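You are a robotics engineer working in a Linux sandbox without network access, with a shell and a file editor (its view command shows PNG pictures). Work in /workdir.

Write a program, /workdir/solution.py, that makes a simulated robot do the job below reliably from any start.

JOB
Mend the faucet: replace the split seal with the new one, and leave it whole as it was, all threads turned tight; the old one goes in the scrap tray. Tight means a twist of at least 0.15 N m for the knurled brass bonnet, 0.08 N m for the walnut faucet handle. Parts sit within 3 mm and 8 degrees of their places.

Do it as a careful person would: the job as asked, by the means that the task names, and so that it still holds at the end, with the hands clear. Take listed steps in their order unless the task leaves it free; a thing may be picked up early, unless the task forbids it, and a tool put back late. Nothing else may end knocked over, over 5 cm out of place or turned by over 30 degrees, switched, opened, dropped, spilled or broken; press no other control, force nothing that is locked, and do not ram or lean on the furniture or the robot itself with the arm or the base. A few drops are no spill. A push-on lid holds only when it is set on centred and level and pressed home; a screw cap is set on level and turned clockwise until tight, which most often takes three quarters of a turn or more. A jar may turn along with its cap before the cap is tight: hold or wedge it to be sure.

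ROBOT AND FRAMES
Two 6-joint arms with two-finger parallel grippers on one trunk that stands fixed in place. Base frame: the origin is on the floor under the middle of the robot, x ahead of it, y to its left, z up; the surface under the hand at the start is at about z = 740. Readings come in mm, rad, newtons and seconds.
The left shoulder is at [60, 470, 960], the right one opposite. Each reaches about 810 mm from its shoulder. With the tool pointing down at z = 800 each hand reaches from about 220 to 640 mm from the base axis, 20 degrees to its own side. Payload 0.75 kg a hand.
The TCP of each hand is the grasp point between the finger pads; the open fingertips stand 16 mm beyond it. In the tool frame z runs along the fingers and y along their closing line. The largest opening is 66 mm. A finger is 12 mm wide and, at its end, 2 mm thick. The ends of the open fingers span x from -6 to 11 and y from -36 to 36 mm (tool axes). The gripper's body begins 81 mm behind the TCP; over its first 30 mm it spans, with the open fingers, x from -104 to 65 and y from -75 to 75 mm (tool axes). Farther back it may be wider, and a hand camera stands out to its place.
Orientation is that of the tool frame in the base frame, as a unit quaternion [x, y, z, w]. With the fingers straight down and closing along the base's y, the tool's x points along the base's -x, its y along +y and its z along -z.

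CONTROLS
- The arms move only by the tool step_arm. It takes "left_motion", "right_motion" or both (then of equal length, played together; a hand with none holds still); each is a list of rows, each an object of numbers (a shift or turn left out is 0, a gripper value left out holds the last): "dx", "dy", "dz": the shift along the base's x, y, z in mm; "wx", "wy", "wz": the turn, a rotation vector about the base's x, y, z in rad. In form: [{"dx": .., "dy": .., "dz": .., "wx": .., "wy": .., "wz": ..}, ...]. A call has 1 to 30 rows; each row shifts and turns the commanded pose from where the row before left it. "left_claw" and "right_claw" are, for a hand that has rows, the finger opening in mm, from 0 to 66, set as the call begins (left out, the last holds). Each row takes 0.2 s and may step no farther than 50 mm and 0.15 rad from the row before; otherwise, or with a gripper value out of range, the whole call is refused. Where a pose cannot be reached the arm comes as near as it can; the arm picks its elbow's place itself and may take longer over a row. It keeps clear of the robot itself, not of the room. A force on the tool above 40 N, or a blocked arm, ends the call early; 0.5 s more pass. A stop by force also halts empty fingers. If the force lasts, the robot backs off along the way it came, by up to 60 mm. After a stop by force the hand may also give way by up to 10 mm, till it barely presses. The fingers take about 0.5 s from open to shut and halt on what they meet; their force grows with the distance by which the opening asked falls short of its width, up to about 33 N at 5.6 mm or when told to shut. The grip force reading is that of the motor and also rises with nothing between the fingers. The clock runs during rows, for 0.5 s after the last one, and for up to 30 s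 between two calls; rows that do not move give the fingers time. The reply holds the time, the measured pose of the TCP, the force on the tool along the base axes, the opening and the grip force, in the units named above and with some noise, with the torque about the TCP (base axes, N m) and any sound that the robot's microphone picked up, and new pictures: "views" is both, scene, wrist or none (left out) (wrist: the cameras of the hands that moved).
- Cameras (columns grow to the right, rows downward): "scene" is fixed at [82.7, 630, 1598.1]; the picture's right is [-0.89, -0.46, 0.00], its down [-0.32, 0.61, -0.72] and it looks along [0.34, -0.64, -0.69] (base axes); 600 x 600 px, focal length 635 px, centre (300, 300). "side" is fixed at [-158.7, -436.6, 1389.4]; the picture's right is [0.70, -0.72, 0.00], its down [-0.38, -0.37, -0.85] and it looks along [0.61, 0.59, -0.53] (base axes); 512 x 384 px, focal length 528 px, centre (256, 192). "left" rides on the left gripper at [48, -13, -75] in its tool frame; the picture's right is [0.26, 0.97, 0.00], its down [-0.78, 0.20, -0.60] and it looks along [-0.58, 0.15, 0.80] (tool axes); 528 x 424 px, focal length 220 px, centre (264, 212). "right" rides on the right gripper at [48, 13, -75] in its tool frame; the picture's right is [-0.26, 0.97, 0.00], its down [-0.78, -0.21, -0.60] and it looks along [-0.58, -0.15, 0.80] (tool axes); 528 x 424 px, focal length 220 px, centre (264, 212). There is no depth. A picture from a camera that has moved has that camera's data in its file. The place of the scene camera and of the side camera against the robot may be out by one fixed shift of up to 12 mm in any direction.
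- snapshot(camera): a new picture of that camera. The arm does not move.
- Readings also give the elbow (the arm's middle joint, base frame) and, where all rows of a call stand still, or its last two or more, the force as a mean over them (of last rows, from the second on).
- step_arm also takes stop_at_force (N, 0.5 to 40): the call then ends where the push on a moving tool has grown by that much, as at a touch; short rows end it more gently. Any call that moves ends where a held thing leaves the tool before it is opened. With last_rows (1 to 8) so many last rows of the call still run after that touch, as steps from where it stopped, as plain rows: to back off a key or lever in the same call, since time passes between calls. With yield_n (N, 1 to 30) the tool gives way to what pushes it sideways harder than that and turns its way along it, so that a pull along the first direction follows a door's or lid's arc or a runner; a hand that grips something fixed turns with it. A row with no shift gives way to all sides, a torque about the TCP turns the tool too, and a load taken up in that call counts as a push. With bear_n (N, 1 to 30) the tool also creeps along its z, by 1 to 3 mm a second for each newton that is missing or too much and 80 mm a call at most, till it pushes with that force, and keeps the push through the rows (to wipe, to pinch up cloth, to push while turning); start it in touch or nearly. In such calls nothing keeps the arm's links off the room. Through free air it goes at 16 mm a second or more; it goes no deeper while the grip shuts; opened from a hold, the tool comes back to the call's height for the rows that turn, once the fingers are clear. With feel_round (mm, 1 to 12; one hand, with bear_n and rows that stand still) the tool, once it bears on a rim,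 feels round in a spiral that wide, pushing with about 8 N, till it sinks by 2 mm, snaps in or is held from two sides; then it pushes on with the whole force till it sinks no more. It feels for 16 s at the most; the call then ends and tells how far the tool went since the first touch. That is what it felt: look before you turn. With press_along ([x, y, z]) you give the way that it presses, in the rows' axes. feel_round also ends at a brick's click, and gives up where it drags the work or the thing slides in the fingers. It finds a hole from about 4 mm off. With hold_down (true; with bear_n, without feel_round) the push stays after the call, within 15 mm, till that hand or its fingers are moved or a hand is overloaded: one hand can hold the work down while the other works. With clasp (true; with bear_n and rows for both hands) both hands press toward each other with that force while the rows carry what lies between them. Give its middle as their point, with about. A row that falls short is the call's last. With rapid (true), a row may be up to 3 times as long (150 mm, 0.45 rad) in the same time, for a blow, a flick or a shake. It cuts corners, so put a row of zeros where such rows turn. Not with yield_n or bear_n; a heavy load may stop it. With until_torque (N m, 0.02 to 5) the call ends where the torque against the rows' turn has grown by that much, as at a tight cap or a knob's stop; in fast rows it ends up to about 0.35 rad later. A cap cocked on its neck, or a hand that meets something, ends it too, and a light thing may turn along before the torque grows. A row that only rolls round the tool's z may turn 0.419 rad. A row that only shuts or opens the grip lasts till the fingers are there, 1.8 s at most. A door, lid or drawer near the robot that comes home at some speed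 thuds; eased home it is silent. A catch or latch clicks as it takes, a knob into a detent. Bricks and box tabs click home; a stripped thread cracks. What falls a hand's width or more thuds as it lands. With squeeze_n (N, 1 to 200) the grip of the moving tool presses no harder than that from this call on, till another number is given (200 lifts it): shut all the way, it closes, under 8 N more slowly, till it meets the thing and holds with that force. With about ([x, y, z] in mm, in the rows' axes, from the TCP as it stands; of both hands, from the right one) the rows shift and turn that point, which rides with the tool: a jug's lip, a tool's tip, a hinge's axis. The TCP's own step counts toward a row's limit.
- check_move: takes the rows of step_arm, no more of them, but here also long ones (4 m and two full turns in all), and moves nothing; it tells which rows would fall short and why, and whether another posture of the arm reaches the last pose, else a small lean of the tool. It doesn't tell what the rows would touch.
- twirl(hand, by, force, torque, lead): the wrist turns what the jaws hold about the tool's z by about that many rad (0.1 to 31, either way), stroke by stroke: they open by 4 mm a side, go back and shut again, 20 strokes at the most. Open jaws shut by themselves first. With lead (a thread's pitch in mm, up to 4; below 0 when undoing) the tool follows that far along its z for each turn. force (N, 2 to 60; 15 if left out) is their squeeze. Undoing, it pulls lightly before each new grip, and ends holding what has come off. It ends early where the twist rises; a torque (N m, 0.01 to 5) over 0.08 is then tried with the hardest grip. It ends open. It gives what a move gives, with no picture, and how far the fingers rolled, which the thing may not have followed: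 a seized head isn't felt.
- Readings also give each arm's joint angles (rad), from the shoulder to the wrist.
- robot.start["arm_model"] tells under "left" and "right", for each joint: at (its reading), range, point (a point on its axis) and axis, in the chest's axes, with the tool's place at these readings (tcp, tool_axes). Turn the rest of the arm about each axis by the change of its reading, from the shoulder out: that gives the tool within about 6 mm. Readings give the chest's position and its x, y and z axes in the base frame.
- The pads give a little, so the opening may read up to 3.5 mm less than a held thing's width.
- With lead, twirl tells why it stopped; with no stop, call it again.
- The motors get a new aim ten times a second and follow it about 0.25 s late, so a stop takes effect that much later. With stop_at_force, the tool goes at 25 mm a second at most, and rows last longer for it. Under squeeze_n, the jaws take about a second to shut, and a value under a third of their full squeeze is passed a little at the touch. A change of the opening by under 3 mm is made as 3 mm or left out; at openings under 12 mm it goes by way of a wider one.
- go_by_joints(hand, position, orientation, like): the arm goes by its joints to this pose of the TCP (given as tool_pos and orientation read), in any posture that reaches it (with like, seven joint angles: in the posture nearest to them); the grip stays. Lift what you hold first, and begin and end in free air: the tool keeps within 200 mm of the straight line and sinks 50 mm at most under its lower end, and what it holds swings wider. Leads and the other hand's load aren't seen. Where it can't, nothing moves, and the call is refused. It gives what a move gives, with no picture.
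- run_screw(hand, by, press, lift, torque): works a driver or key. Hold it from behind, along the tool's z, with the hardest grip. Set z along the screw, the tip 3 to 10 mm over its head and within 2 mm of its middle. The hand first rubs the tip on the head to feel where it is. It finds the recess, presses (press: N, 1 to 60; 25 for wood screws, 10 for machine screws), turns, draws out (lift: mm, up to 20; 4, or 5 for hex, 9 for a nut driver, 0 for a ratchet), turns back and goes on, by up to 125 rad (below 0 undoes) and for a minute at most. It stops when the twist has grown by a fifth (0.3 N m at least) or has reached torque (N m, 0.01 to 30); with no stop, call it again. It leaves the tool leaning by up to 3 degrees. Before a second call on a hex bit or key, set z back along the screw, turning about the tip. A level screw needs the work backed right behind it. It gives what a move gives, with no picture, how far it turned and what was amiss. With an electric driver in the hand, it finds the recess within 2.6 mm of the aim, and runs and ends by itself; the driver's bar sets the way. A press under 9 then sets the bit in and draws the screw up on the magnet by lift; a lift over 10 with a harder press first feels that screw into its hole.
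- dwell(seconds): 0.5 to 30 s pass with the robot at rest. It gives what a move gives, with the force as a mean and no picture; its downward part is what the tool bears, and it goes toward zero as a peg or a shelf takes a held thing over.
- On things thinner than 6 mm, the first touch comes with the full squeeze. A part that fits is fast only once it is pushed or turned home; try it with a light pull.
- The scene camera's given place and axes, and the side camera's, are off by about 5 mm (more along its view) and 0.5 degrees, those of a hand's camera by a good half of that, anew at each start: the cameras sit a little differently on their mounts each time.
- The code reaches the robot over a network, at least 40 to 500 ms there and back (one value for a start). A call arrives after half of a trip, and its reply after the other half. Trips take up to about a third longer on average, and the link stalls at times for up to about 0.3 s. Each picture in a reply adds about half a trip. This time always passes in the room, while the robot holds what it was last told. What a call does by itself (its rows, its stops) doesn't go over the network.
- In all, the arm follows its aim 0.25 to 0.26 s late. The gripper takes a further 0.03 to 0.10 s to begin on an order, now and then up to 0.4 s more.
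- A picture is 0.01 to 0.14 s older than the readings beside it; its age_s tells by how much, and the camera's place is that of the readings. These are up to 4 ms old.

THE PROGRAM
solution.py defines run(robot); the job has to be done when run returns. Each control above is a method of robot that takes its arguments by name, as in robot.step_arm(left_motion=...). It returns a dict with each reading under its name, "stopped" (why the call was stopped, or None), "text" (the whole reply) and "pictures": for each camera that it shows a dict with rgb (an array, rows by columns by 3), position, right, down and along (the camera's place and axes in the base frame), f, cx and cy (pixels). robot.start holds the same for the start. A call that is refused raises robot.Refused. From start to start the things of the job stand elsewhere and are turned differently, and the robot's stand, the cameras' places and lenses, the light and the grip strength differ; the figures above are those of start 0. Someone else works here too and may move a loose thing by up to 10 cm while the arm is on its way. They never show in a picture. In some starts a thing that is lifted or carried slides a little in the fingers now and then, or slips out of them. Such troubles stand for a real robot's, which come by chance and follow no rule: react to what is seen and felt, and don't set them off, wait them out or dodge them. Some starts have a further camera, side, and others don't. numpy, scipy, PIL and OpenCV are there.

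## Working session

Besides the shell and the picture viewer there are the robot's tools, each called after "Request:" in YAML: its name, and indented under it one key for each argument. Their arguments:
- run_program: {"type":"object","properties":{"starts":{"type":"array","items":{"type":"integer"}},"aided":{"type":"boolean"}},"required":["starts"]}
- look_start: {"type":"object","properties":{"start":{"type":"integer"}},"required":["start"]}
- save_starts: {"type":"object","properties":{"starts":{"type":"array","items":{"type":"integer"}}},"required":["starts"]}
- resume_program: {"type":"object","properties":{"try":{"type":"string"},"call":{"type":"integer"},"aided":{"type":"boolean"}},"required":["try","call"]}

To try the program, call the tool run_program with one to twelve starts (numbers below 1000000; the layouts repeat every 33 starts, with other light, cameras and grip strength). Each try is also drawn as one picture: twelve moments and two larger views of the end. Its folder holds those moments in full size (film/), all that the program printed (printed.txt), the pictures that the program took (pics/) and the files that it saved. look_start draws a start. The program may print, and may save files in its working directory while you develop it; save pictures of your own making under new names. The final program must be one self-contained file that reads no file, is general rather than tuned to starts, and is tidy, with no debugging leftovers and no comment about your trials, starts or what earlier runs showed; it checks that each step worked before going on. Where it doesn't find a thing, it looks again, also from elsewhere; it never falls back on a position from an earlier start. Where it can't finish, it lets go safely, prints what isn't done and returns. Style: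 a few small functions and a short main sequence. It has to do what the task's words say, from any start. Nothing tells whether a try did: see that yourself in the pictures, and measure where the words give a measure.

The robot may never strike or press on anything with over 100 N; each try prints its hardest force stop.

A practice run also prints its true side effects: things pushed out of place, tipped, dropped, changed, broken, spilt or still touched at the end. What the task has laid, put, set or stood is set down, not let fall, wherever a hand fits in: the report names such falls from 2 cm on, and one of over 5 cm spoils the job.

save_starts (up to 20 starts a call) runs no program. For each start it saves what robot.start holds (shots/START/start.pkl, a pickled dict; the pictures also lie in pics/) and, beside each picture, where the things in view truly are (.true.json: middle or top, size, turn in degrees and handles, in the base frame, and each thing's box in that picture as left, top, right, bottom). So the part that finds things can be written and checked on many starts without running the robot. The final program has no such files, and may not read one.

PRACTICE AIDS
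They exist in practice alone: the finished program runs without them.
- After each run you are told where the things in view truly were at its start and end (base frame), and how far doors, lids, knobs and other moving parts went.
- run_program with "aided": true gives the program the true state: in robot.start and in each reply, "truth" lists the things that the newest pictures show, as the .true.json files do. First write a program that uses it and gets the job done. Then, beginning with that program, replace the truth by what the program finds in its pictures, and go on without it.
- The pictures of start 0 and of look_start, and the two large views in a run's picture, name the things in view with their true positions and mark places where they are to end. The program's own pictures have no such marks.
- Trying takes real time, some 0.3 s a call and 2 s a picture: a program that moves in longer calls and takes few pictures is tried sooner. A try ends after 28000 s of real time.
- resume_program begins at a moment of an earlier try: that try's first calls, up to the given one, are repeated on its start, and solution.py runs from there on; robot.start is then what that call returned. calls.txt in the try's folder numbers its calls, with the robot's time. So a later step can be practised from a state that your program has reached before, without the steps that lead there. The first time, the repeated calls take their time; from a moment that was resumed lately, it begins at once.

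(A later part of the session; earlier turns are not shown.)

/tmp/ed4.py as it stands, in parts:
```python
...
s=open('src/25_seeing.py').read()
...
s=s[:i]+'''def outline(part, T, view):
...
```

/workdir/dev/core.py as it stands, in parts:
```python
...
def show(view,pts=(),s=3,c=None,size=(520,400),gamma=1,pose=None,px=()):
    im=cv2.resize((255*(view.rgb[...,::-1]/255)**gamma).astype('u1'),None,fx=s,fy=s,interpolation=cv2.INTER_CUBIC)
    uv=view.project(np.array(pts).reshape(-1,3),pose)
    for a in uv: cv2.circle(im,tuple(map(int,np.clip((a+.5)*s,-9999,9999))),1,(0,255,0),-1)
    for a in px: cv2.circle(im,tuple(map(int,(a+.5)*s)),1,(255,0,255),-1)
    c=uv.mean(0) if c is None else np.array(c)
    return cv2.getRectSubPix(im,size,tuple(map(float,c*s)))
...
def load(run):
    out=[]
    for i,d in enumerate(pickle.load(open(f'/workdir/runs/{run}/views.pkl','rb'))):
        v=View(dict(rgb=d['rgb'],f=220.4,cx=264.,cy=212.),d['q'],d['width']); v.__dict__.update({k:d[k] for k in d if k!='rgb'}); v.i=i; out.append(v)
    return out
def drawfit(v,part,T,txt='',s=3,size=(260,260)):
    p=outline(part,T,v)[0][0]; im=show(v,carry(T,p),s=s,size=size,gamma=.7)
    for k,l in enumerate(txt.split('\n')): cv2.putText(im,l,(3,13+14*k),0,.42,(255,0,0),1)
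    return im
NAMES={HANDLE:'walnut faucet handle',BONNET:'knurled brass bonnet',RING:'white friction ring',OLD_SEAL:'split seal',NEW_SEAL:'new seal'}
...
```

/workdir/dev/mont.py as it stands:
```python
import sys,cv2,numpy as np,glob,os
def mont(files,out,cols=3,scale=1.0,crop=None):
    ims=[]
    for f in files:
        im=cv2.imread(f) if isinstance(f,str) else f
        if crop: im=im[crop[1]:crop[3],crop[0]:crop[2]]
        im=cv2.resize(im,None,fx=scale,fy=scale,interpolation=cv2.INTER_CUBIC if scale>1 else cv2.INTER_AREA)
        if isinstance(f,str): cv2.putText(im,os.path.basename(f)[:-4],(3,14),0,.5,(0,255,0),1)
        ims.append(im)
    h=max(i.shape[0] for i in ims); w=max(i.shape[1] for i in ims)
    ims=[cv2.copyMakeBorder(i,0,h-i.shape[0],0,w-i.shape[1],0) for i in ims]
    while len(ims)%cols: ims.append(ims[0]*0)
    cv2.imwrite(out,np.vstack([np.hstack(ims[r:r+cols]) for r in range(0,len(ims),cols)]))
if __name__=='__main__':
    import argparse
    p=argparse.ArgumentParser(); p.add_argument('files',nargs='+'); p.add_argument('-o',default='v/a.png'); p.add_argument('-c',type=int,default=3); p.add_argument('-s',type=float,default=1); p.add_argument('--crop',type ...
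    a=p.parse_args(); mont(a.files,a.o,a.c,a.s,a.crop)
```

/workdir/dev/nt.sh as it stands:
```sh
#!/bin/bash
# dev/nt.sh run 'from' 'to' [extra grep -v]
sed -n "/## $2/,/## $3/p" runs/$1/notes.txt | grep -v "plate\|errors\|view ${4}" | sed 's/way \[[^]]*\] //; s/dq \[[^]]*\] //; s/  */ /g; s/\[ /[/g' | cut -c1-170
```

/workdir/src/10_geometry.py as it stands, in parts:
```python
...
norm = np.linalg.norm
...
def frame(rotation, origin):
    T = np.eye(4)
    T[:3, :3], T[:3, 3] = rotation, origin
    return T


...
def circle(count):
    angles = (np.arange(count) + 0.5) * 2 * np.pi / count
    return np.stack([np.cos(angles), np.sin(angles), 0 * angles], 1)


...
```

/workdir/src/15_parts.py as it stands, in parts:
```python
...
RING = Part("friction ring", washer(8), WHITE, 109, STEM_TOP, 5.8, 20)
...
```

```bash
cd /workdir; dev/nt.sh 028_start62 'take friction' 'end' | head -60; grep -B8 -A3 "in the way" runs/028_start43/notes.txt | sed 's/way \[[^]]*\] //; s/dq \[[^]]*\] //; s/  */ /g'| cut -c1-200
```

```text
219 ## take friction ring t=410
219 stance 0 1.60
220 claw 37.40 200 w 37.50 0.00 moved [0. -1.1 0.2]
221 move l [0. 0. 154. 0. 0.] miss [2.6 -0.7 1.2] Fz 3.80 tw 0.04 w 37.50
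222 on stem friction ring [50. 53.2 53. 52.2 46.3] [1.5 -1.3 120.6] thought 109 truly [-1. 0. 109.]
223 move l [0. 0. 129.6 0. 0. ] miss [1.6 -0.1 -0.3] Fz 4.30 tw 0.00 w 37.50
226 approach 1 [0. 0. 120.6 0. 0. ] first [-0.1 0.4 -0.3] miss [-0.5 0.2 -0. ] trim [2.1 -1.3 3.9 0.4 -0.8 1.6] t 420.20
228 claw 0 20 w 9.50 18.30 moved [-1. -0.5 -0. ]
228 grip friction ring point [3.7 0. 18.8] upright 0.00 truly [-1. 0. 109.]
228 TROUBLE the fingers missed the friction ring truly [-1. 0. 109.]
230 claw 38 200 w 38.30 0.10 moved [-0.6 -0.5 -0.1]
231 move l [-0.6 -0.5 150.6 0. 0. ] miss [0.4 -1.2 0.5] Fz -6.70 tw 0.04 w 38.30
231 ## take friction ring t=426
231 stance 0 1.60
232 claw 37.40 200 w 38.30 0.10 moved [0. 0. 0.]
233 move l [0. 0. 160. 0. 0.] miss [0.3 -1.1 1.5] Fz -5.60 tw 0.03 w 38.30
234 on stem friction ring [52.2 53.8 53.7 52.7 46.1] [1.1 -1.5 120.6] thought 120.58 truly [-1. 0. 109.]
235 move l [0. 0. 129.6 0. 0. ] miss [-1. -0.5 0.7] Fz 4.10 tw 0.03 w 38.30
238 approach 1 [0. 0. 120.6 0. 0. ] first [-0. 0.3 -0.6] miss [-0.6 0.2 0.3] trim [2.5 -2.3 5.1 0.5 -0.5 1.9] t 433.10
240 claw 0 20 w 9.50 18.40 moved [-1. -0.6 -0.1]
240 grip friction ring point [4. 0. 18.4] upright 0.00 truly [-1. 0. 109.]
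240 TROUBLE the fingers missed the friction ring truly [-1. 0. 109.]
242 claw 38 200 w 38.30 0.00 moved [0.3 0.1 -0. ]
243 move l [-0.6 -0.5 150.6 0. 0. ] miss [1.6 -0.7 2.8] Fz -5.70 tw 0.00 w 38.30
243 ## take friction ring t=440
243 stance 0 1.60
244 claw 37.40 200 w 38.30 0.00 moved [0.3 0.1 1.3]
245 move l [0. 0. 160. 0. 0.] miss [1.7 -1.1 0.6] Fz -5.60 tw -0.03 w 38.30
246 on stem friction ring [51.3 53.7 51.6 48.5 46.7] [1.3 -1.4 119.5] thought 120.58 truly [-1. 0. 109.]
247 move l [0. 0. 129.6 0. 0. ] miss [1.1 -1.8 1. ] Fz 4.10 tw -0.00 w 38.30
250 approach 1 [0. 0. 120.6 0. 0. ] first [0.6 0.3 -1. ] miss [2.2 -0.6 -0.1] trim [1.1 0.3 0.7 0.2 -0.7 0.8] t 446.10
253 approach 2 [0. 0. 120.6 0. 0. ] first [-0.6 0.6 -0.4] miss [-0.6 0.5 -0.2] trim [1.2 -0.6 2.7 0.3 -0.9 1. ] t 449.10
255 claw 0 20 w 9.50 16.00 moved [-0.7 -0.6 -0.3]
255 grip friction ring point [4.4 0. 18.7] upright 0.00 truly [-1. 0. 109.]
255 TROUBLE the fingers missed the friction ring truly [-1. 0. 109.]
257 claw 38 200 w 38.30 0.10 moved [0.4 0.1 -0.2]
258 move l [-0.6 -0.4 150.6 -0. 0. ] miss [0.9 -0.3 4. ] Fz -6.00 tw 0.01 w 38.30
258 ## take friction ring t=455
258 stance 0 1.60
259 claw 37.40 200 w 38.30 0.00 moved [-0. 0. 0.1]
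260 move l [0. 0. 160. 0. 0.] miss [1.5 0.6 3.1] Fz -5.90 tw -0.04 w 38.30
261 on stem friction ring [48.8 51.4 50.5 51. 47.4] [1.4 -0.7 119.1] thought 120.58 truly [-1. 0. 109.]
262 move l [0. 0. 129.6 0. 0. ] miss [1.1 0.5 1.3] Fz 4.50 tw -0.01 w 38.30
265 approach 1 [0. 0. 120.6 0. 0. ] first [0.2 -0.1 -0.4] miss [0. -0.2 0.1] trim [1.4 -0.4 2.2 0.3 -0.8 1. ] t 462.40
267 claw 0 20 w 9.50 16.20 moved [-0.5 -0.7 -0.1]
267 grip friction ring point [3.5 0. 18.7] upright -0.00 truly [-1. 0. 109.]
267 TROUBLE the fingers missed the friction ring truly [-1. 0. 109.]
269 claw 38 200 w 38.30 0.10 moved [0.2 0.2 -0. ]
270 move l [-0.6 -0.5 150.6 0. -0. ] miss [1. -0.5 3.3] Fz -6.60 tw 0.03 w 38.30
270 ## take friction ring t=469
270 stance 0 1.60
271 claw 37.40 200 w 38.30 0.00 moved [0. 0. 0.]
272 move l [0. 0. 160. 0. 0.] miss [1.7 -0.6 3.7] Fz -7.30 tw 0.01 w 38.30
273 on stem friction ring [53.2 50.2 55.4 50.8 45.7] [1.4 0.3 121.9] thought 120.58 truly [-1. 0. 109.]
274 move l [0. 0. 129.6 0. 0. ] miss [0.7 -0.1 0.7] Fz 4.00 tw -0.01 w 38.30
277 approach 1 [0. 0. 120.6 0. 0. ] first [-0.3 -0.3 0.8] miss [-0.4 -0.3 1.6] trim [2. -1.9 1.7 0.4 0.8 1.4] t 475.80
280 approach 2 [0. 0. 120.6 0. 0. ] first [0.2 0.4 -1.4] miss [0.5 0.7 -0.6] trim [1.1 -1.7 2.5 0.2 0.1 0.7] t 478.40
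282 claw 0 20 w 9.50 17.80 moved [0.2 0.2 -0. ]
282 grip friction ring point [3.7 0. 19.4] upright 0.01 truly [-1. 0. 109.]
282 TROUBLE the fingers missed the friction ring truly [-1. 0. 109.]
18 stance 0 1.60
19 claw 49.60 200 w 49.90 0.00 moved [ 0.8 0.9 -0.4]
20 move l [ 0. 0. 160. 0. 0.] miss [ -1.7 1.2 -11.5] Fz 4.20 tw -0.04 w 49.90
21 view 8 take handle
21 plate 164 164
21 errors 8 med 0.08 [-3.7 36.2 1.5] [-0.1 0.1 0.4 0. 0. 1.5 -2.9 -0.9] [-0.3 -1. 0.4] [-0. -0.3 -0.2]
21 on stem handle [59.1 58. 54.4] [ 0.3 -0.4 126. ] thought 126 truly [ 0. 0. 126.]
22 move l [ 0. 0. 135. -1.6 0. ] miss [-1.4 0.7 -9.8] Fz 4.50 tw 0.02 w 49.90
22 TROUBLE something is in the way of the left hand truly [ 0. 0. 126.]
24 claw 49.90 200 w 49.90 0.00 moved [-0. -0. -0.1]
25 move l [ 1.4 -0.7 174.8 -1.6 -0. ] miss [-0.3 -0.1 0.2] Fz -5.40 tw 0.01 w 49.90
25 ## take handle t=42
```

```bash
cd /workdir; sed -n '/## take handle/,$p' runs/028_start43/notes.txt | grep -v "plate\|errors\|view" | head -16 | sed 's/  */ /g' | cut -c1-220; grep -h "on stem" runs/02[578]_*/notes.txt | grep -v "handle" | sed 's/  */ /g; s/^[0-9]* on stem //' | awk '{print}' | python3 -c "
import sys,re,numpy as np,collections
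D=collections.defaultdict(list)
for l in sys.stdin:
    name=l.split(' [')[0]; a=re.findall(r'\[([^]]*)\]',l); s=np.array(a[0].split(),float); z=float(a[1].split()[2])
    if len(a)<3: continue
    D[name].append((s[0],s[1:].max()/s[0],z-float(a[2].split()[2])))
np.set_printoptions(precision=2,suppress=True,linewidth=200)
for k,v in D.items():
    v=np.array(v); print(k,len(v),'score',np.percentile(v[:,0],[0,10,50,100]),'ratio',np.sort(v[:,1])[-14:],'dz',np.sort(v[:,2])[[0,1,len(v)//2,-10,-9,-8,-3,-2,-1]])
"
```

```text
18 ## take handle t=28
18 stance 0 1.60
19 claw 49.60 200 w 49.90 0.00 moved [ 0.8 0.9 -0.4]
20 move l [ 0. 0. 160. 0. 0.] miss [ -1.7 1.2 -11.5] way [0.5 0. 1. 0.1 0. 0.1] dq [ 0.2 17.4 8.1 1.7 -4.1 3.1] Fz 4.20 tw -0.04 w 49.90
21 on stem handle [59.1 58. 54.4] [ 0.3 -0.4 126. ] thought 126 truly [ 0. 0. 126.]
22 move l [ 0. 0. 135. -1.6 0. ] miss [-1.4 0.7 -9.8] way [0.9 0.2 1. 0.1 0. 0. ] dq [ 0.4 22. -5.7 1.7 4.8 -3.1] Fz 4.50 tw 0.02 w 49.90
22 TROUBLE something is in the way of the left hand truly [ 0. 0. 126.]
24 claw 49.90 200 w 49.90 0.00 moved [-0. -0. -0.1]
25 move l [ 1.4 -0.7 174.8 -1.6 -0. ] miss [-0.3 -0.1 0.2] way [1. 1. 0. 0. 1. 0.4] dq [ 0.4 -0. -0.7 0.4 1. 1.3] Fz -5.40 tw 0.01 w 49.90
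25 ## take handle t=42
25 stance 0 1.60
26 claw 49.60 200 w 49.90 0.00 moved [-0. 0.1 -0. ]
27 move l [ 0. 0. 160. 0. 0.] miss [-0.2 0.3 2.7] way [0. 0. 1. 1. 0. 1.] dq [ 1.4 -3.6 -2.8 -2.8 4.8 -3. ] Fz 1.90 tw 0.03 w 49.90
28 on stem handle [54.8 53.6 36.7] [ 0.3 1. 126.1] thought 126 truly [ 0. 0. 126.]
29 move l [ 0. 0. 135. -1.6 0. ] miss [-0.5 -1.4 -0.6] way [1. 0.2 1. 0. 0. 0. ] dq [ 1.2 4.8 -6.6 2.4 2.6 -0.5] Fz 1.40 tw 0.05 w 49.90
32 approach 1 [ 0. 0. 126. -1.6 0. ] first [-1.7 -0.3 -0.7] miss [-1.1 -0.8 -0.8] dq [ 2.2 0.4 1.9 0.7 -2. 2. ] trim [ 1.5 0.5 0.7 0.3 -0.7 1.2] t 56.20
bonnet 51 score [42.9 49.6 53.1 58.1] ratio [1.02 1.02 1.02 1.02 1.02 1.02 1.02 1.02 1.03 1.03 1.03 1.04 1.05 1.05] dz [-1.3 -0.9  1.6  2.5  2.6  2.6  2.9  3.   4. ]
friction ring 57 score [48.5  50.78 57.4  64.2 ] ratio [1.04 1.04 1.05 1.05 1.05 1.06 1.07 1.07 1.08 1.08 1.09 1.09 1.1  1.16] dz [-2.4 -2.2  2.   4.1  4.7  4.8 11.6 12.9 15.3]
split seal 27 score [49.7  53.54 56.   62.1 ] ratio [1.   1.   1.   1.   1.   1.01 1.01 1.01 1.02 1.03 1.03 1.04 1.05 1.07] dz [-3.1 -1.3  0.   1.2  1.3  1.3  2.7  2.8  2.8]
new seal 24 score [56.7 62.1 64.6 69.7] ratio [1.   1.   1.   1.   1.   1.   1.   1.   1.   1.02 1.05 1.05 1.05 1.07] dz [-2.  -1.9  0.3  0.7  1.2  1.3  2.2  2.5  2.7]
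```

```bash
cd /workdir; cat > /tmp/v1.py <<'E'
import sys; sys.path.insert(0,'dev')
from core import *
ims=[]
for run,tg in (('028_start62','take friction ring'),('027_start62','take friction ring'),('027_start44','take friction ring'),('027_start62','on friction ring')):
    v=[v for v in load(run) if v.tag==tg][0]
    ims.append(np.vstack([drawfit(v,RING,frame(np.eye(3),[0,0,z]),run+' %d'%z,s=5,size=(320,320)) for z in (109,120)]+[show(v,[[0,0,115]],s=5,size=(320,320))]))
cv2.imwrite('v/a.png',np.hstack(ims))
E
python3 /tmp/v1.py
```

```text
(no output)
```

View /workdir/v/a.png

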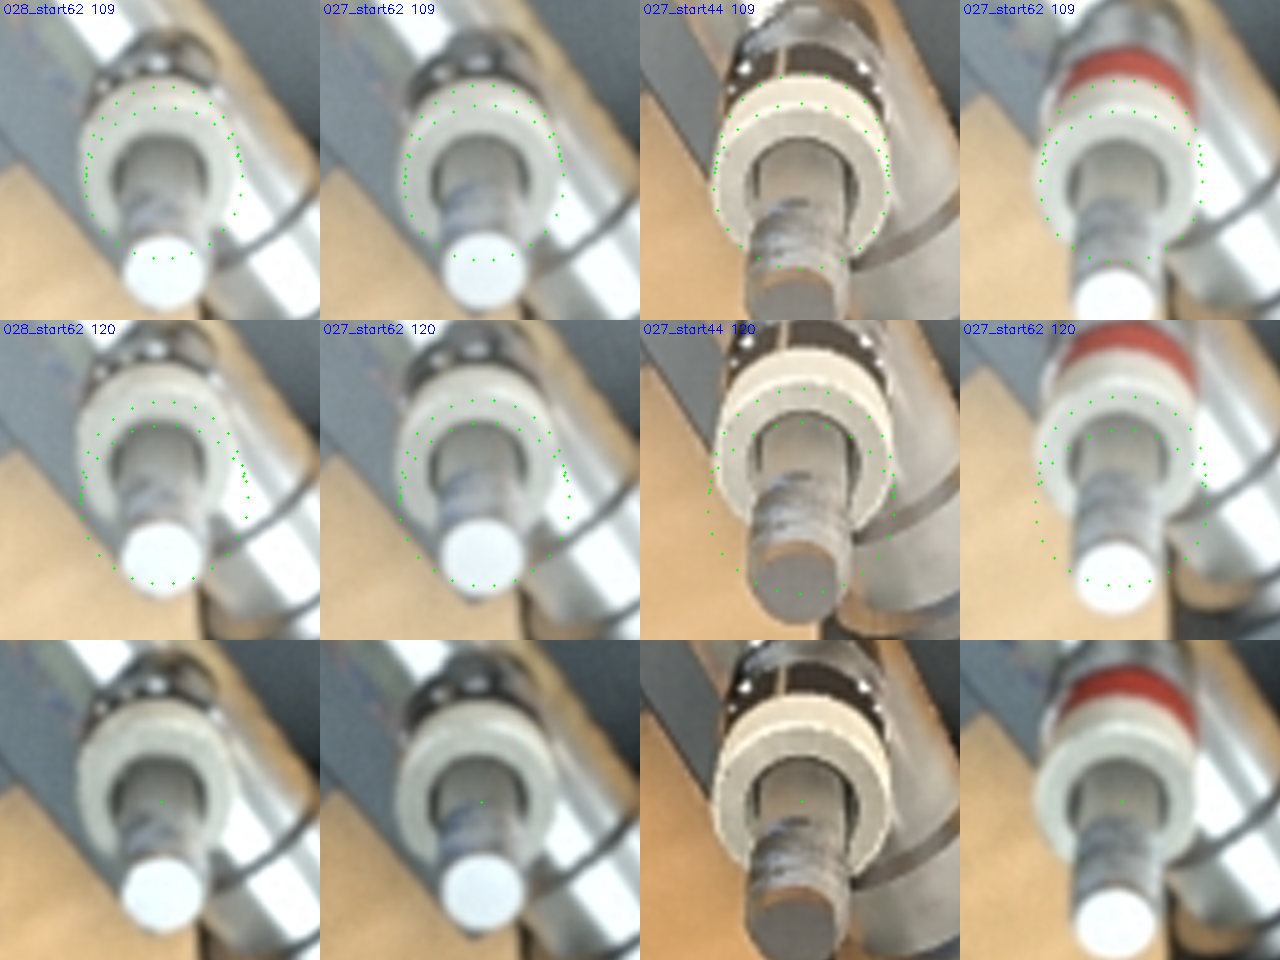

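```bash
cd /workdir; f() { sed -n "/$2/,\$p" runs/$1/notes.txt | grep "##\|TROUBLE\|STOP\|find \|DROPPED\|grip\|covered\|hold" | sed 's/| time.*//; s/  */ /g; s/\[ /[/g' | cut -c1-170 | head -$3; }; f 028_start35 'DROPPED new' 75
```

```text
355 DROPPED new seal at [-40. -65.5 158.3 0. -0. ]
355 TROUBLE INJECTED drop of the new seal truly [-133. -119. 0.] tilt 180
358 ## seek new seal t=553
362 find new seal guess [-134. -120.] score 0.67 [-135.4 -116.1 9.7] axis [0.4 0.9 0. ] truly [-133. -119. 0.] tilt 180
363 ## examine new seal t=564
369 find new seal guess [-135.4 -116.1] score 0.77 [-133.2 -119.2 4.5] axis [0. 0. 1.] truly [-133. -119. 0.] tilt 180
370 ## pick new seal t=588
374 find new seal guess [-133.2 -119.2] score 0.76 [-133.7 -119.3 4.5] axis [0. 0. 1.] truly [-133. -119. 0.] tilt 180
382 find new seal guess [-133.7 -119.3] score 0.73 [-134.8 -119.3 4.5] axis [0. 0. 1.] truly [-133. -119. 0.] tilt 180
383 grip new seal point [4.1 0. 18. ] upright 0.20 truly [-133. -119. 0.] tilt 180
385 hold new seal 0.64 [0. 0.1 -0.6] at [-134. -117.6 26.9] truly [-133. -117. 28.] tilt 180
385 ## put new seal t=609
387 hold new seal 0.71 [-0.1 0.3 0.4] at [-0.8 0.8 155.5] truly [-1. 1. 156.] tilt 179
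392 hold new seal 0.70 [0.1 0.3 -0.1] at [-0.1 0.6 145.4] truly [0. 1. 146.] tilt 179
409 ## on new seal t=638
410 ## pick friction ring t=638
413 find friction ring guess [-137. -61.6] score 0.68 [-136.9 -61.7 4. ] axis [0. 0. 1.] truly [-137. -62. 0.]
424 find friction ring guess [-136.9 -61.7] score 0.60 [-137.2 -62. 4. ] axis [0. 0. 1.] truly [-137. -62. 0.]
425 grip friction ring point [3.5 0. 18.8] upright -0.00 truly [-137. -62. 0.]
427 hold friction ring 0.49 [0.1 0.4 -0.6] at [-139.5 -59.6 27.6] truly [-139. -60. 28.]
427 ## put friction ring t=658
430 DROPPED friction ring at [-101. -43.5 161.5 1.3 -0. ]
430 TROUBLE INJECTED drop of the friction ring truly [-96. -48. -1.] tilt 90
433 ## seek friction ring t=668
435 find friction ring guess [-86. 96.] score 0.49 [-83.7 100.6 9.7] axis [-0. 1. 0.] truly [-96. -48. -1.] tilt 90
435 find friction ring guess [-94. -56.] score 0.33 [-98.3 -50.1 9.7] axis [0.5 0.9 0. ] truly [-96. -48. -1.] tilt 90
435 find friction ring guess [258. -256.] score 0.25 [257.3 -259.7 4. ] axis [0. 0. 1.] truly [-96. -48. -1.] tilt 90
435 ## examine friction ring t=672
441 find friction ring guess [-83.7 100.6] score 0.00 [-69.1 93.7 9.7] axis [-1. 0.2 0. ] truly [-96. -48. -1.] tilt 90
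441 find friction ring guess [-94. -60.] score 0.22 [-95.4 -52.8 9.7] axis [0.9 -0.4 0. ] truly [-96. -48. -1.] tilt 90
441 find friction ring guess [34. 128.] score 0.14 [30.3 128.4 9.7] axis [-0.9 -0.5 0. ] truly [-96. -48. -1.] tilt 90
441 find friction ring guess [2. 60.] score 0.46 [-9.4 62.7 17.2] axis [-0.2 -1. 0. ] truly [-96. -48. -1.] tilt 90
441 TROUBLE no hand gets at the friction ring truly [-96. -48. -1.] tilt 90
444 ## seek friction ring t=699
446 find friction ring guess [-94. -56.] score 0.35 [-97.3 -50.9 9.7] axis [-0.3 -0.9 0. ] truly [-96. -48. -1.] tilt 90
446 find friction ring guess [258. -256.] score 0.39 [257.5 -256.2 21.7] axis [-0.6 -0.8 0. ] truly [-96. -48. -1.] tilt 90
446 find friction ring guess [134. 232.] score 0.43 [130.5 233.9 21.7] axis [0.1 -1. 0. ] truly [-96. -48. -1.] tilt 90
446 ## examine friction ring t=703
451 find friction ring guess [-97.3 -50.9] score 0.59 [-95.4 -48.3 9.7] axis [-0.8 0.6 0. ] truly [-96. -48. -1.] tilt 90
451 TROUBLE no hand gets at the friction ring truly [-96. -48. -1.] tilt 90
454 ## seek friction ring t=722
456 find friction ring guess [-94. -56.] score 0.37 [-91.5 -55.3 9.7] axis [-0.6 0.8 0. ] truly [-96. -48. -1.] tilt 90
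456 find friction ring guess [258. -256.] score 0.39 [262.1 -258.1 21.7] axis [0.6 0.8 0. ] truly [-96. -48. -1.] tilt 90
456 find friction ring guess [134. 232.] score 0.42 [130.4 234.1 21.7] axis [-0.2 1. 0. ] truly [-96. -48. -1.] tilt 90
458 find friction ring guess [258. -268.] score 0.43 [266.9 -263.6 16. ] axis [0. 0. 1.] truly [-96. -48. -1.] tilt 90
458 find friction ring guess [34. 128.] score 0.24 [32.7 129.4 9.7] axis [0.9 0.3 0. ] truly [-96. -48. -1.] tilt 90
458 find friction ring guess [134. 232.] score 0.46 [142. 238.7 9.7] axis [0.1 -1. 0. ] truly [-96. -48. -1.] tilt 90
458 ## examine friction ring t=733
463 find friction ring guess [142. 238.7] score 0.44 [142.4 239.3 9.7] axis [-0. 1. 0.] truly [-96. -48. -1.] tilt 90
463 find friction ring guess [114. -152.] score 0.31 [118.3 -149.8 9.7] axis [1. 0.1 0. ] truly [-96. -48. -1.] tilt 90
463 find friction ring guess [134. 216.] score 0.37 [134.4 205.6 21.7] axis [-1. 0.2 0. ] truly [-96. -48. -1.] tilt 90
463 find friction ring guess [114. -176.] score 0.29 [117.6 -162.8 9.7] axis [-1. -0.1 0. ] truly [-96. -48. -1.] tilt 90
463 TROUBLE no hand gets at the friction ring truly [-96. -48. -1.] tilt 90
466 ## seek friction ring t=767
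468 find friction ring guess [-94. -56.] score 0.35 [-97.6 -50.7 9.7] axis [0.6 0.8 0. ] truly [-96. -48. -1.] tilt 90
468 find friction ring guess [258. -256.] score 0.38 [259.5 -259.7 9.7] axis [0.6 0.8 0. ] truly [-96. -48. -1.] tilt 90
468 find friction ring guess [134. 232.] score 0.42 [130.5 234. 21.7] axis [-0.1 1. 0. ] truly [-96. -48. -1.] tilt 90
470 find friction ring guess [258. -260.] score 0.43 [263.5 -260.9 16. ] axis [0. 0. 1.] truly [-96. -48. -1.] tilt 90
470 find friction ring guess [34. 128.] score 0.25 [32.7 130.1 9.7] axis [0.9 0.3 0. ] truly [-96. -48. -1.] tilt 90
470 find friction ring guess [238. -384.] score 0.60 [237.4 -389.9 4. ] axis [0. 0. 1.] truly [-96. -48. -1.] tilt 90
471 ## examine friction ring t=788
477 find friction ring guess [237.4 -389.9] score 0.02 [258.4 -409.3 21.7] axis [-0.6 -0.8 0. ] truly [-96. -48. -1.] tilt 90 (old)
477 find friction ring guess [214. -176.] score 0.30 [206.5 -173. 9.7] axis [-1. -0. 0.] truly [-96. -48. -1.] tilt 90 (old)
477 find friction ring guess [158. 380.] score 0.21 [155.8 378.5 9.7] axis [1. 0.1 0. ] truly [-96. -48. -1.] tilt 90 (old)
477 find friction ring guess [238. -184.] score 0.13 [234.7 -200.1 21.7] axis [0.8 -0.7 0. ] truly [-96. -48. -1.] tilt 90 (old)
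480 find friction ring guess [-94. -52.] score 0.59 [-95.3 -49.7 9.7] axis [0.9 -0.4 0. ] truly [-96. -48. -1.] tilt 90
480 ## examine friction ring t=821
485 find friction ring guess [-95.3 -49.7] score 0.61 [-95.3 -48.3 9.7] axis [-0.8 0.6 0. ] truly [-96. -48. -1.] tilt 90
485 TROUBLE no hand gets at the friction ring truly [-96. -48. -1.] tilt 90
488 ## seek friction ring t=838
490 find friction ring guess [-94. -56.] score 0.35 [-91. -55.2 9.7] axis [0.7 -0.7 0. ] truly [-96. -48. -1.] tilt 90
490 find friction ring guess [258. -256.] score 0.38 [261.5 -257.8 21.7] axis [0.6 0.8 0. ] truly [-96. -48. -1.] tilt 90
490 find friction ring guess [134. 232.] score 0.42 [130.3 234.3 21.7] axis [-0.2 1. 0. ] truly [-96. -48. -1.] tilt 90
492 find friction ring guess [258. -268.] score 0.43 [267.7 -263.9 16. ] axis [0. 0. 1.] truly [-96. -48. -1.] tilt 90
492 find friction ring guess [34. 128.] score 0.24 [32.2 129.2 9.7] axis [0.9 0.3 0. ] truly [-96. -48. -1.] tilt 90
```

```bash
cd /workdir; f() { sed -n "/$2/,\$p" runs/$1/notes.txt | grep "##\|TROUBLE\|STOP\|find \|DROPPED\|grip\|covered\|hold" | sed 's/| time.*//; s/  */ /g; s/\[ /[/g' | cut -c1-170 | head -$3; }; f 028_start46 '## pick handle' 22; echo; f 028_start39 'DROPPED bonnet' 40; echo;  f 028_start42 'DROPPED' 20
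```

```text
529 ## pick handle t=1083
532 find handle guess [-130.1 -2.4] score 0.45 [-130.8 -2.6 15. ] axis [-1. -0. 0.1] truly [-130. -3. -10.] tilt 85
537 find handle guess [-130.8 -2.6] score 0.41 [-130.4 -1.8 15.1] axis [-1. -0. 0.1] truly [-130. -3. -10.] tilt 85
538 grip handle point [-33.4 0. 27.6] upright -1.00 truly [-130. -3. -10.] tilt 85
540 hold handle 0.29 [2. -0.1 2. ] at [-89.5 -0.6 44.4] truly [-130. -2. 25.] tilt 88
540 ## set handle t=1103
543 hold handle 0.50 [1.7 -0.3 1.2] at [-66.2 107.5 113.4] truly [-40. 129. 94.] tilt 59
543 covered 1.00
543 TROUBLE the place for the handle has changed truly [-40. 129. 94.] tilt 59
543 ## set handle t=1115
546 hold handle 0.48 [2.5 -0.6 0.8] at [-113.2 -55.4 111.2] truly [-107. -89. 92.] tilt 60
546 covered 1.00
546 TROUBLE the place for the handle has changed truly [-107. -89. 92.] tilt 60
546 ## set handle t=1128
548 hold handle 0.31 [1.6 -0.8 -0.4] at [-126.8 53.2 110.2] truly [-141. 21. 93.] tilt 58
548 covered 1.00
548 TROUBLE the place for the handle has changed truly [-141. 21. 93.] tilt 58
548 ## set handle t=1135
550 hold handle 0.36 [2.2 0.2 1.8] at [-59.6 191.4 113.1] truly [-90. 208. 93.] tilt 58
550 covered 1.00
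550 TROUBLE the place for the handle has changed truly [-90. 208. 93.] tilt 58
550 ## set handle t=1144

189 DROPPED bonnet at [2.8 74.8 162.7 0.7 0. ]
189 TROUBLE INJECTED drop of the bonnet truly [209. 242. -5.] tilt 90
192 ## seek bonnet t=406
194 find bonnet guess [202. 244.] score 0.59 [210.6 242.9 15.6] axis [-0.1 -1. 0. ] truly [209. 242. -5.] tilt 90
194 ## examine bonnet t=409
199 find bonnet guess [210.6 242.9] score 0.57 [208.5 242. 15.6] axis [-0.1 -1. 0. ] truly [209. 242. -5.] tilt 90
199 ## take friction ring t=421
217 grip friction ring point [2.5 0. 18.8] upright -0.01 truly [0. 1. 109.]
227 hold friction ring 0.58 [-0.6 0.4 -1. ] at [-0.4 1. 153.1] truly [0. 1. 154.] tilt 1
227 ## set friction ring t=465
230 DROPPED friction ring at [-0.6 78.1 163.9 0.2 0. ]
230 TROUBLE INJECTED drop of the friction ring truly [-1. 90. -2.] tilt 90
233 ## seek friction ring t=477
235 find friction ring guess [2. 88.] score 0.58 [-0.1 88.7 9.7] axis [0. 1. 0.] truly [-1. 90. -2.] tilt 90
235 ## examine friction ring t=480
240 find friction ring guess [-0.1 88.7] score 0.59 [-1.7 89.8 9.7] axis [0.1 -1. 0. ] truly [-1. 90. -2.] tilt 90
240 ## take split seal t=495
261 grip split seal point [2.9 -0. 18.1] upright 0.00 truly [0. 1. 100.]
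273 hold split seal 0.70 [-0. -0.1 -1.4] at [0.5 -0.9 151.6] truly [1. 0. 153.] tilt 1
273 ## set split seal t=545
276 hold split seal 0.62 [-0.1 -0.2 0.5] at [-139.5 -83.6 110.5] truly [-138. -84. 112.] tilt 1
276 covered 0.00
278 hold split seal 0.65 [0.2 -0.1 -0.5] at [-138.7 -83. 30.3] truly [-138. -84. 32.]
278 covered 0.40
288 find split seal guess [-138. -84.] score 0.68 [-137.6 -83.3 4.5] axis [0. 0. 1.] truly [-137. -84. 0.]
290 ## survey t=581
304 ## pick split seal t=610
307 find split seal guess [-137.6 -83.3] score 0.58 [-137.9 -84.9 4.5] axis [0. 0. 1.] truly [-137. -84. 0.]
318 find split seal guess [-137.9 -84.9] score 0.60 [-137.8 -85. 4.5] axis [0. 0. 1.] truly [-137. -84. 0.]
319 grip split seal point [1.1 -0. 19.1] upright -0.38 truly [-137. -83. 0.]
321 hold split seal 0.63 [0.2 -0.2 -2.2] at [-137.9 -85.3 28.9] truly [-137. -84. 31.]
321 ## discard t=638
324 DROPPED split seal at [-114.7 -95.3 160.7 -1.5 -0.3]
324 TROUBLE INJECTED drop of the split seal truly [-54. -116. -2.] tilt 90
327 ## seek split seal t=651
329 find split seal guess [-118. -76.] score 0.55 [-115.7 -82.4 9.7] axis [-1. 0.3 0. ] truly [-54. -116. -2.] tilt 90
329 ## examine split seal t=656
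334 find split seal guess [-115.7 -82.4] score 0.00 [-120.3 -73.2 9.7] axis [-1. 0.3 0. ] truly [-54. -116. -2.] tilt 90
334 find split seal guess [-54. -112.] score 0.42 [-54.9 -117.3 9.7] axis [0.9 -0.5 0. ] truly [-54. -116. -2.] tilt 90
334 find split seal guess [-82. -20.] score 0.24 [-82.1 -18.1 4.5] axis [0. 0. 1.] truly [-54. -116. -2.] tilt 90

205 DROPPED friction ring at [-20.4 124.8 163. -0.2 0. ]
205 TROUBLE INJECTED drop of the friction ring truly [-38. 160. 0.]
208 ## seek friction ring t=380
210 find friction ring guess [-38. 156.] score 0.36 [-39. 158. 9.7] axis [0.1 1. 0. ] truly [-38. 160. 0.]
210 find friction ring guess [98. 112.] score 0.45 [107.1 106.2 9.7] axis [-0.6 0.8 0. ] truly [-38. 160. 0.]
210 find friction ring guess [-118. -168.] score 0.26 [-113.7 -169.9 4. ] axis [0. 0. 1.] truly [-38. 160. 0.]
210 ## examine friction ring t=384
215 find friction ring guess [107.1 106.2] score 0.43 [101.8 98.1 21.7] axis [-1. -0.1 0. ] truly [-38. 160. 0.] (old)
215 find friction ring guess [154. 328.] score 0.28 [157.7 338. 9.7] axis [-0.5 0.9 0. ] truly [-38. 160. 0.] (old)
215 find friction ring guess [102. 140.] score 0.42 [106. 123.8 9.7] axis [-1. 0.2 0. ] truly [-38. 160. 0.] (old)
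215 find friction ring guess [106. 276.] score 0.40 [114.1 266.8 4. ] axis [0. 0. 1.] truly [-38. 160. 0.] (old)
215 ## take split seal t=398
230 grip split seal point [3.9 0. 18.5] upright 0.00 truly [0. 0. 100.]
242 hold split seal 0.67 [0.9 -0.1 -0.4] at [1.1 -0.5 152.9] truly [1. -1. 152.]
242 ## discard t=442
244 hold split seal 0.65 [-0.1 0. -0.4] at [-79.4 -153.4 112.7] truly [-79. -153. 112.] tilt 1
246 hold split seal 0.62 [0.2 -0.1 -0.5] at [-79.9 -152.6 32. ] truly [-80. -152. 32.]
255 find split seal guess [-78. -152.] score 0.62 [-77.9 -152.6 8.5] axis [0. 0. 1.] truly [-78. -152. 4.]
255 ## pick new seal t=457
258 find new seal guess [-122.3 -27.6] score 0.76 [-121.9 -27.2 4.5] axis [0. 0. 1.] truly [-122. -27. 0.]
```

```bash
cd /workdir; cat > dev/an30.py <<'E'
import sys,re,glob,numpy as np,collections
np.set_printoptions(precision=2,suppress=True,linewidth=220)
D=collections.defaultdict(list)
for f in [f for r in sys.argv[1:] for f in glob.glob('runs/%s_*/notes.txt'%r)]:
    tag=''
    for l in open(f):
        if '##' in l: tag=l.split()[2]; n=0
        if ' view ' in l: n+=1
        m=re.match(r'\d+ find (.*) guess .* score (\S+) \[([^]]*)\] axis \[([^]]*)\] truly \[([^]]*)\]',l)
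        if m:
            p,t=[np.array(m[i].split(),float) for i in (3,5)]; d=np.hypot(*(p-t)[:2])
            k='exam' if tag=='examine' and n==2 else 'far' if tag in('examine','seek','survey') else 'near'
            D[m[1],k,'true' if d<4 else 'off' if d<30 else 'FALSE'].append(float(m[2]))
for k in sorted(D):
    v=np.sort(D[k]); print(*k,len(v),v[:6] if k[2]=='true' else v[-8:])
E
python3 dev/an30.py 027 028
```

```text
bonnet exam true 4 [0.33 0.56 0.57 0.58]
bonnet far FALSE 2 [0.13 0.22]
bonnet far true 6 [0.25 0.34 0.4  0.59 0.59 0.62]
bonnet near true 48 [0.37 0.37 0.38 0.38 0.38 0.39]
friction ring exam FALSE 32 [0.44 0.46 0.46 0.51 0.55 0.59 0.6  0.63]
friction ring exam off 2 [0.22 0.23]
friction ring exam true 7 [0.56 0.59 0.59 0.59 0.59 0.61]
friction ring far FALSE 39 [0.6  0.61 0.61 0.64 0.64 0.67 0.67 0.7 ]
friction ring far off 2 [0.35 0.37]
friction ring far true 18 [0.33 0.35 0.35 0.36 0.36 0.49]
friction ring near FALSE 8 [0.22 0.3  0.39 0.49 0.52 0.53 0.63 0.64]
friction ring near off 1 [0.28]
friction ring near true 36 [0.6  0.6  0.62 0.62 0.62 0.63]
handle exam FALSE 4 [0.11 0.14 0.15 0.16]
handle exam off 2 [0.21 0.33]
handle exam true 10 [0.48 0.51 0.52 0.52 0.54 0.54]
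handle far FALSE 83 [0.31 0.31 0.32 0.33 0.35 0.37 0.37 0.38]
handle far off 12 [0.33 0.41 0.56 0.56 0.56 0.59 0.61 0.61]
handle far true 50 [0.52 0.52 0.53 0.53 0.53 0.53]
handle near true 31 [0.41 0.45 0.5  0.51 0.52 0.52]
new seal exam FALSE 2 [0.01 0.01]
new seal exam true 2 [0.76 0.77]
new seal far FALSE 7 [0.5  0.52 0.53 0.53 0.54 0.54 0.55]
new seal far true 18 [0.52 0.66 0.66 0.66 0.66 0.67]
new seal near FALSE 1 [0.]
new seal near true 49 [0.69 0.7  0.7  0.71 0.72 0.73]
split seal exam FALSE 42 [0.32 0.33 0.34 0.35 0.35 0.37 0.38 0.39]
split seal exam true 10 [0.41 0.42 0.48 0.52 0.53 0.54]
split seal far FALSE 22 [0.49 0.49 0.49 0.5  0.53 0.55 0.58 0.6 ]
split seal far off 2 [0.39 0.4 ]
split seal far true 13 [0.45 0.45 0.47 0.48 0.48 0.48]
split seal near FALSE 3 [0.24 0.3  0.46]
split seal near off 1 [0.59]
split seal near true 50 [0.54 0.58 0.58 0.59 0.59 0.6 ]
```

```bash
cd /workdir; cat > dev/an31.py <<'E'
from core import *
import re
ims=[]
P={p.name:p for p in NAMES}
for run in ['028_start35','028_start42','028_start43','028_start39','028_start36','027_start62']:
    V=load(run); seen=[]
    for l in open(f'runs/{run}/notes.txt'):
        if ' view ' in l: v=V[int(l.split()[2])]
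        m=re.match(r'\d+ find (.*) guess .* score (\S+) \[([^]]*)\] axis \[([^]]*)\] truly \[([^]]*)\]',l)
        if m:
            p,t=[np.array(m[i].split(),float) for i in (3,5)]; d=np.hypot(*(p-t)[:2])
            if d>30 and float(m[2])>.36 and not any(norm(p-s)<20 for s in seen):
                seen.append(p); im=show(v,[p],s=2,size=(160,160)); cv2.circle(im,(80,80),25,(0,255,0),1)
                for k,x in enumerate([m[1][-6:]+' '+m[2]+' '+v.tag[:4],str(p[:2].round())]): cv2.putText(im,x,(2,12+k*13),0,.4,(255,0,0),1)
                ims.append(im)
ims+=[ims[0]*0]*(-len(ims)%8); cv2.imwrite('v/a.png',np.vstack([np.hstack(ims[i:i+8]) for i in range(0,len(ims),8)]))
E
python3 dev/an31.py
```

```text
(no output)
```

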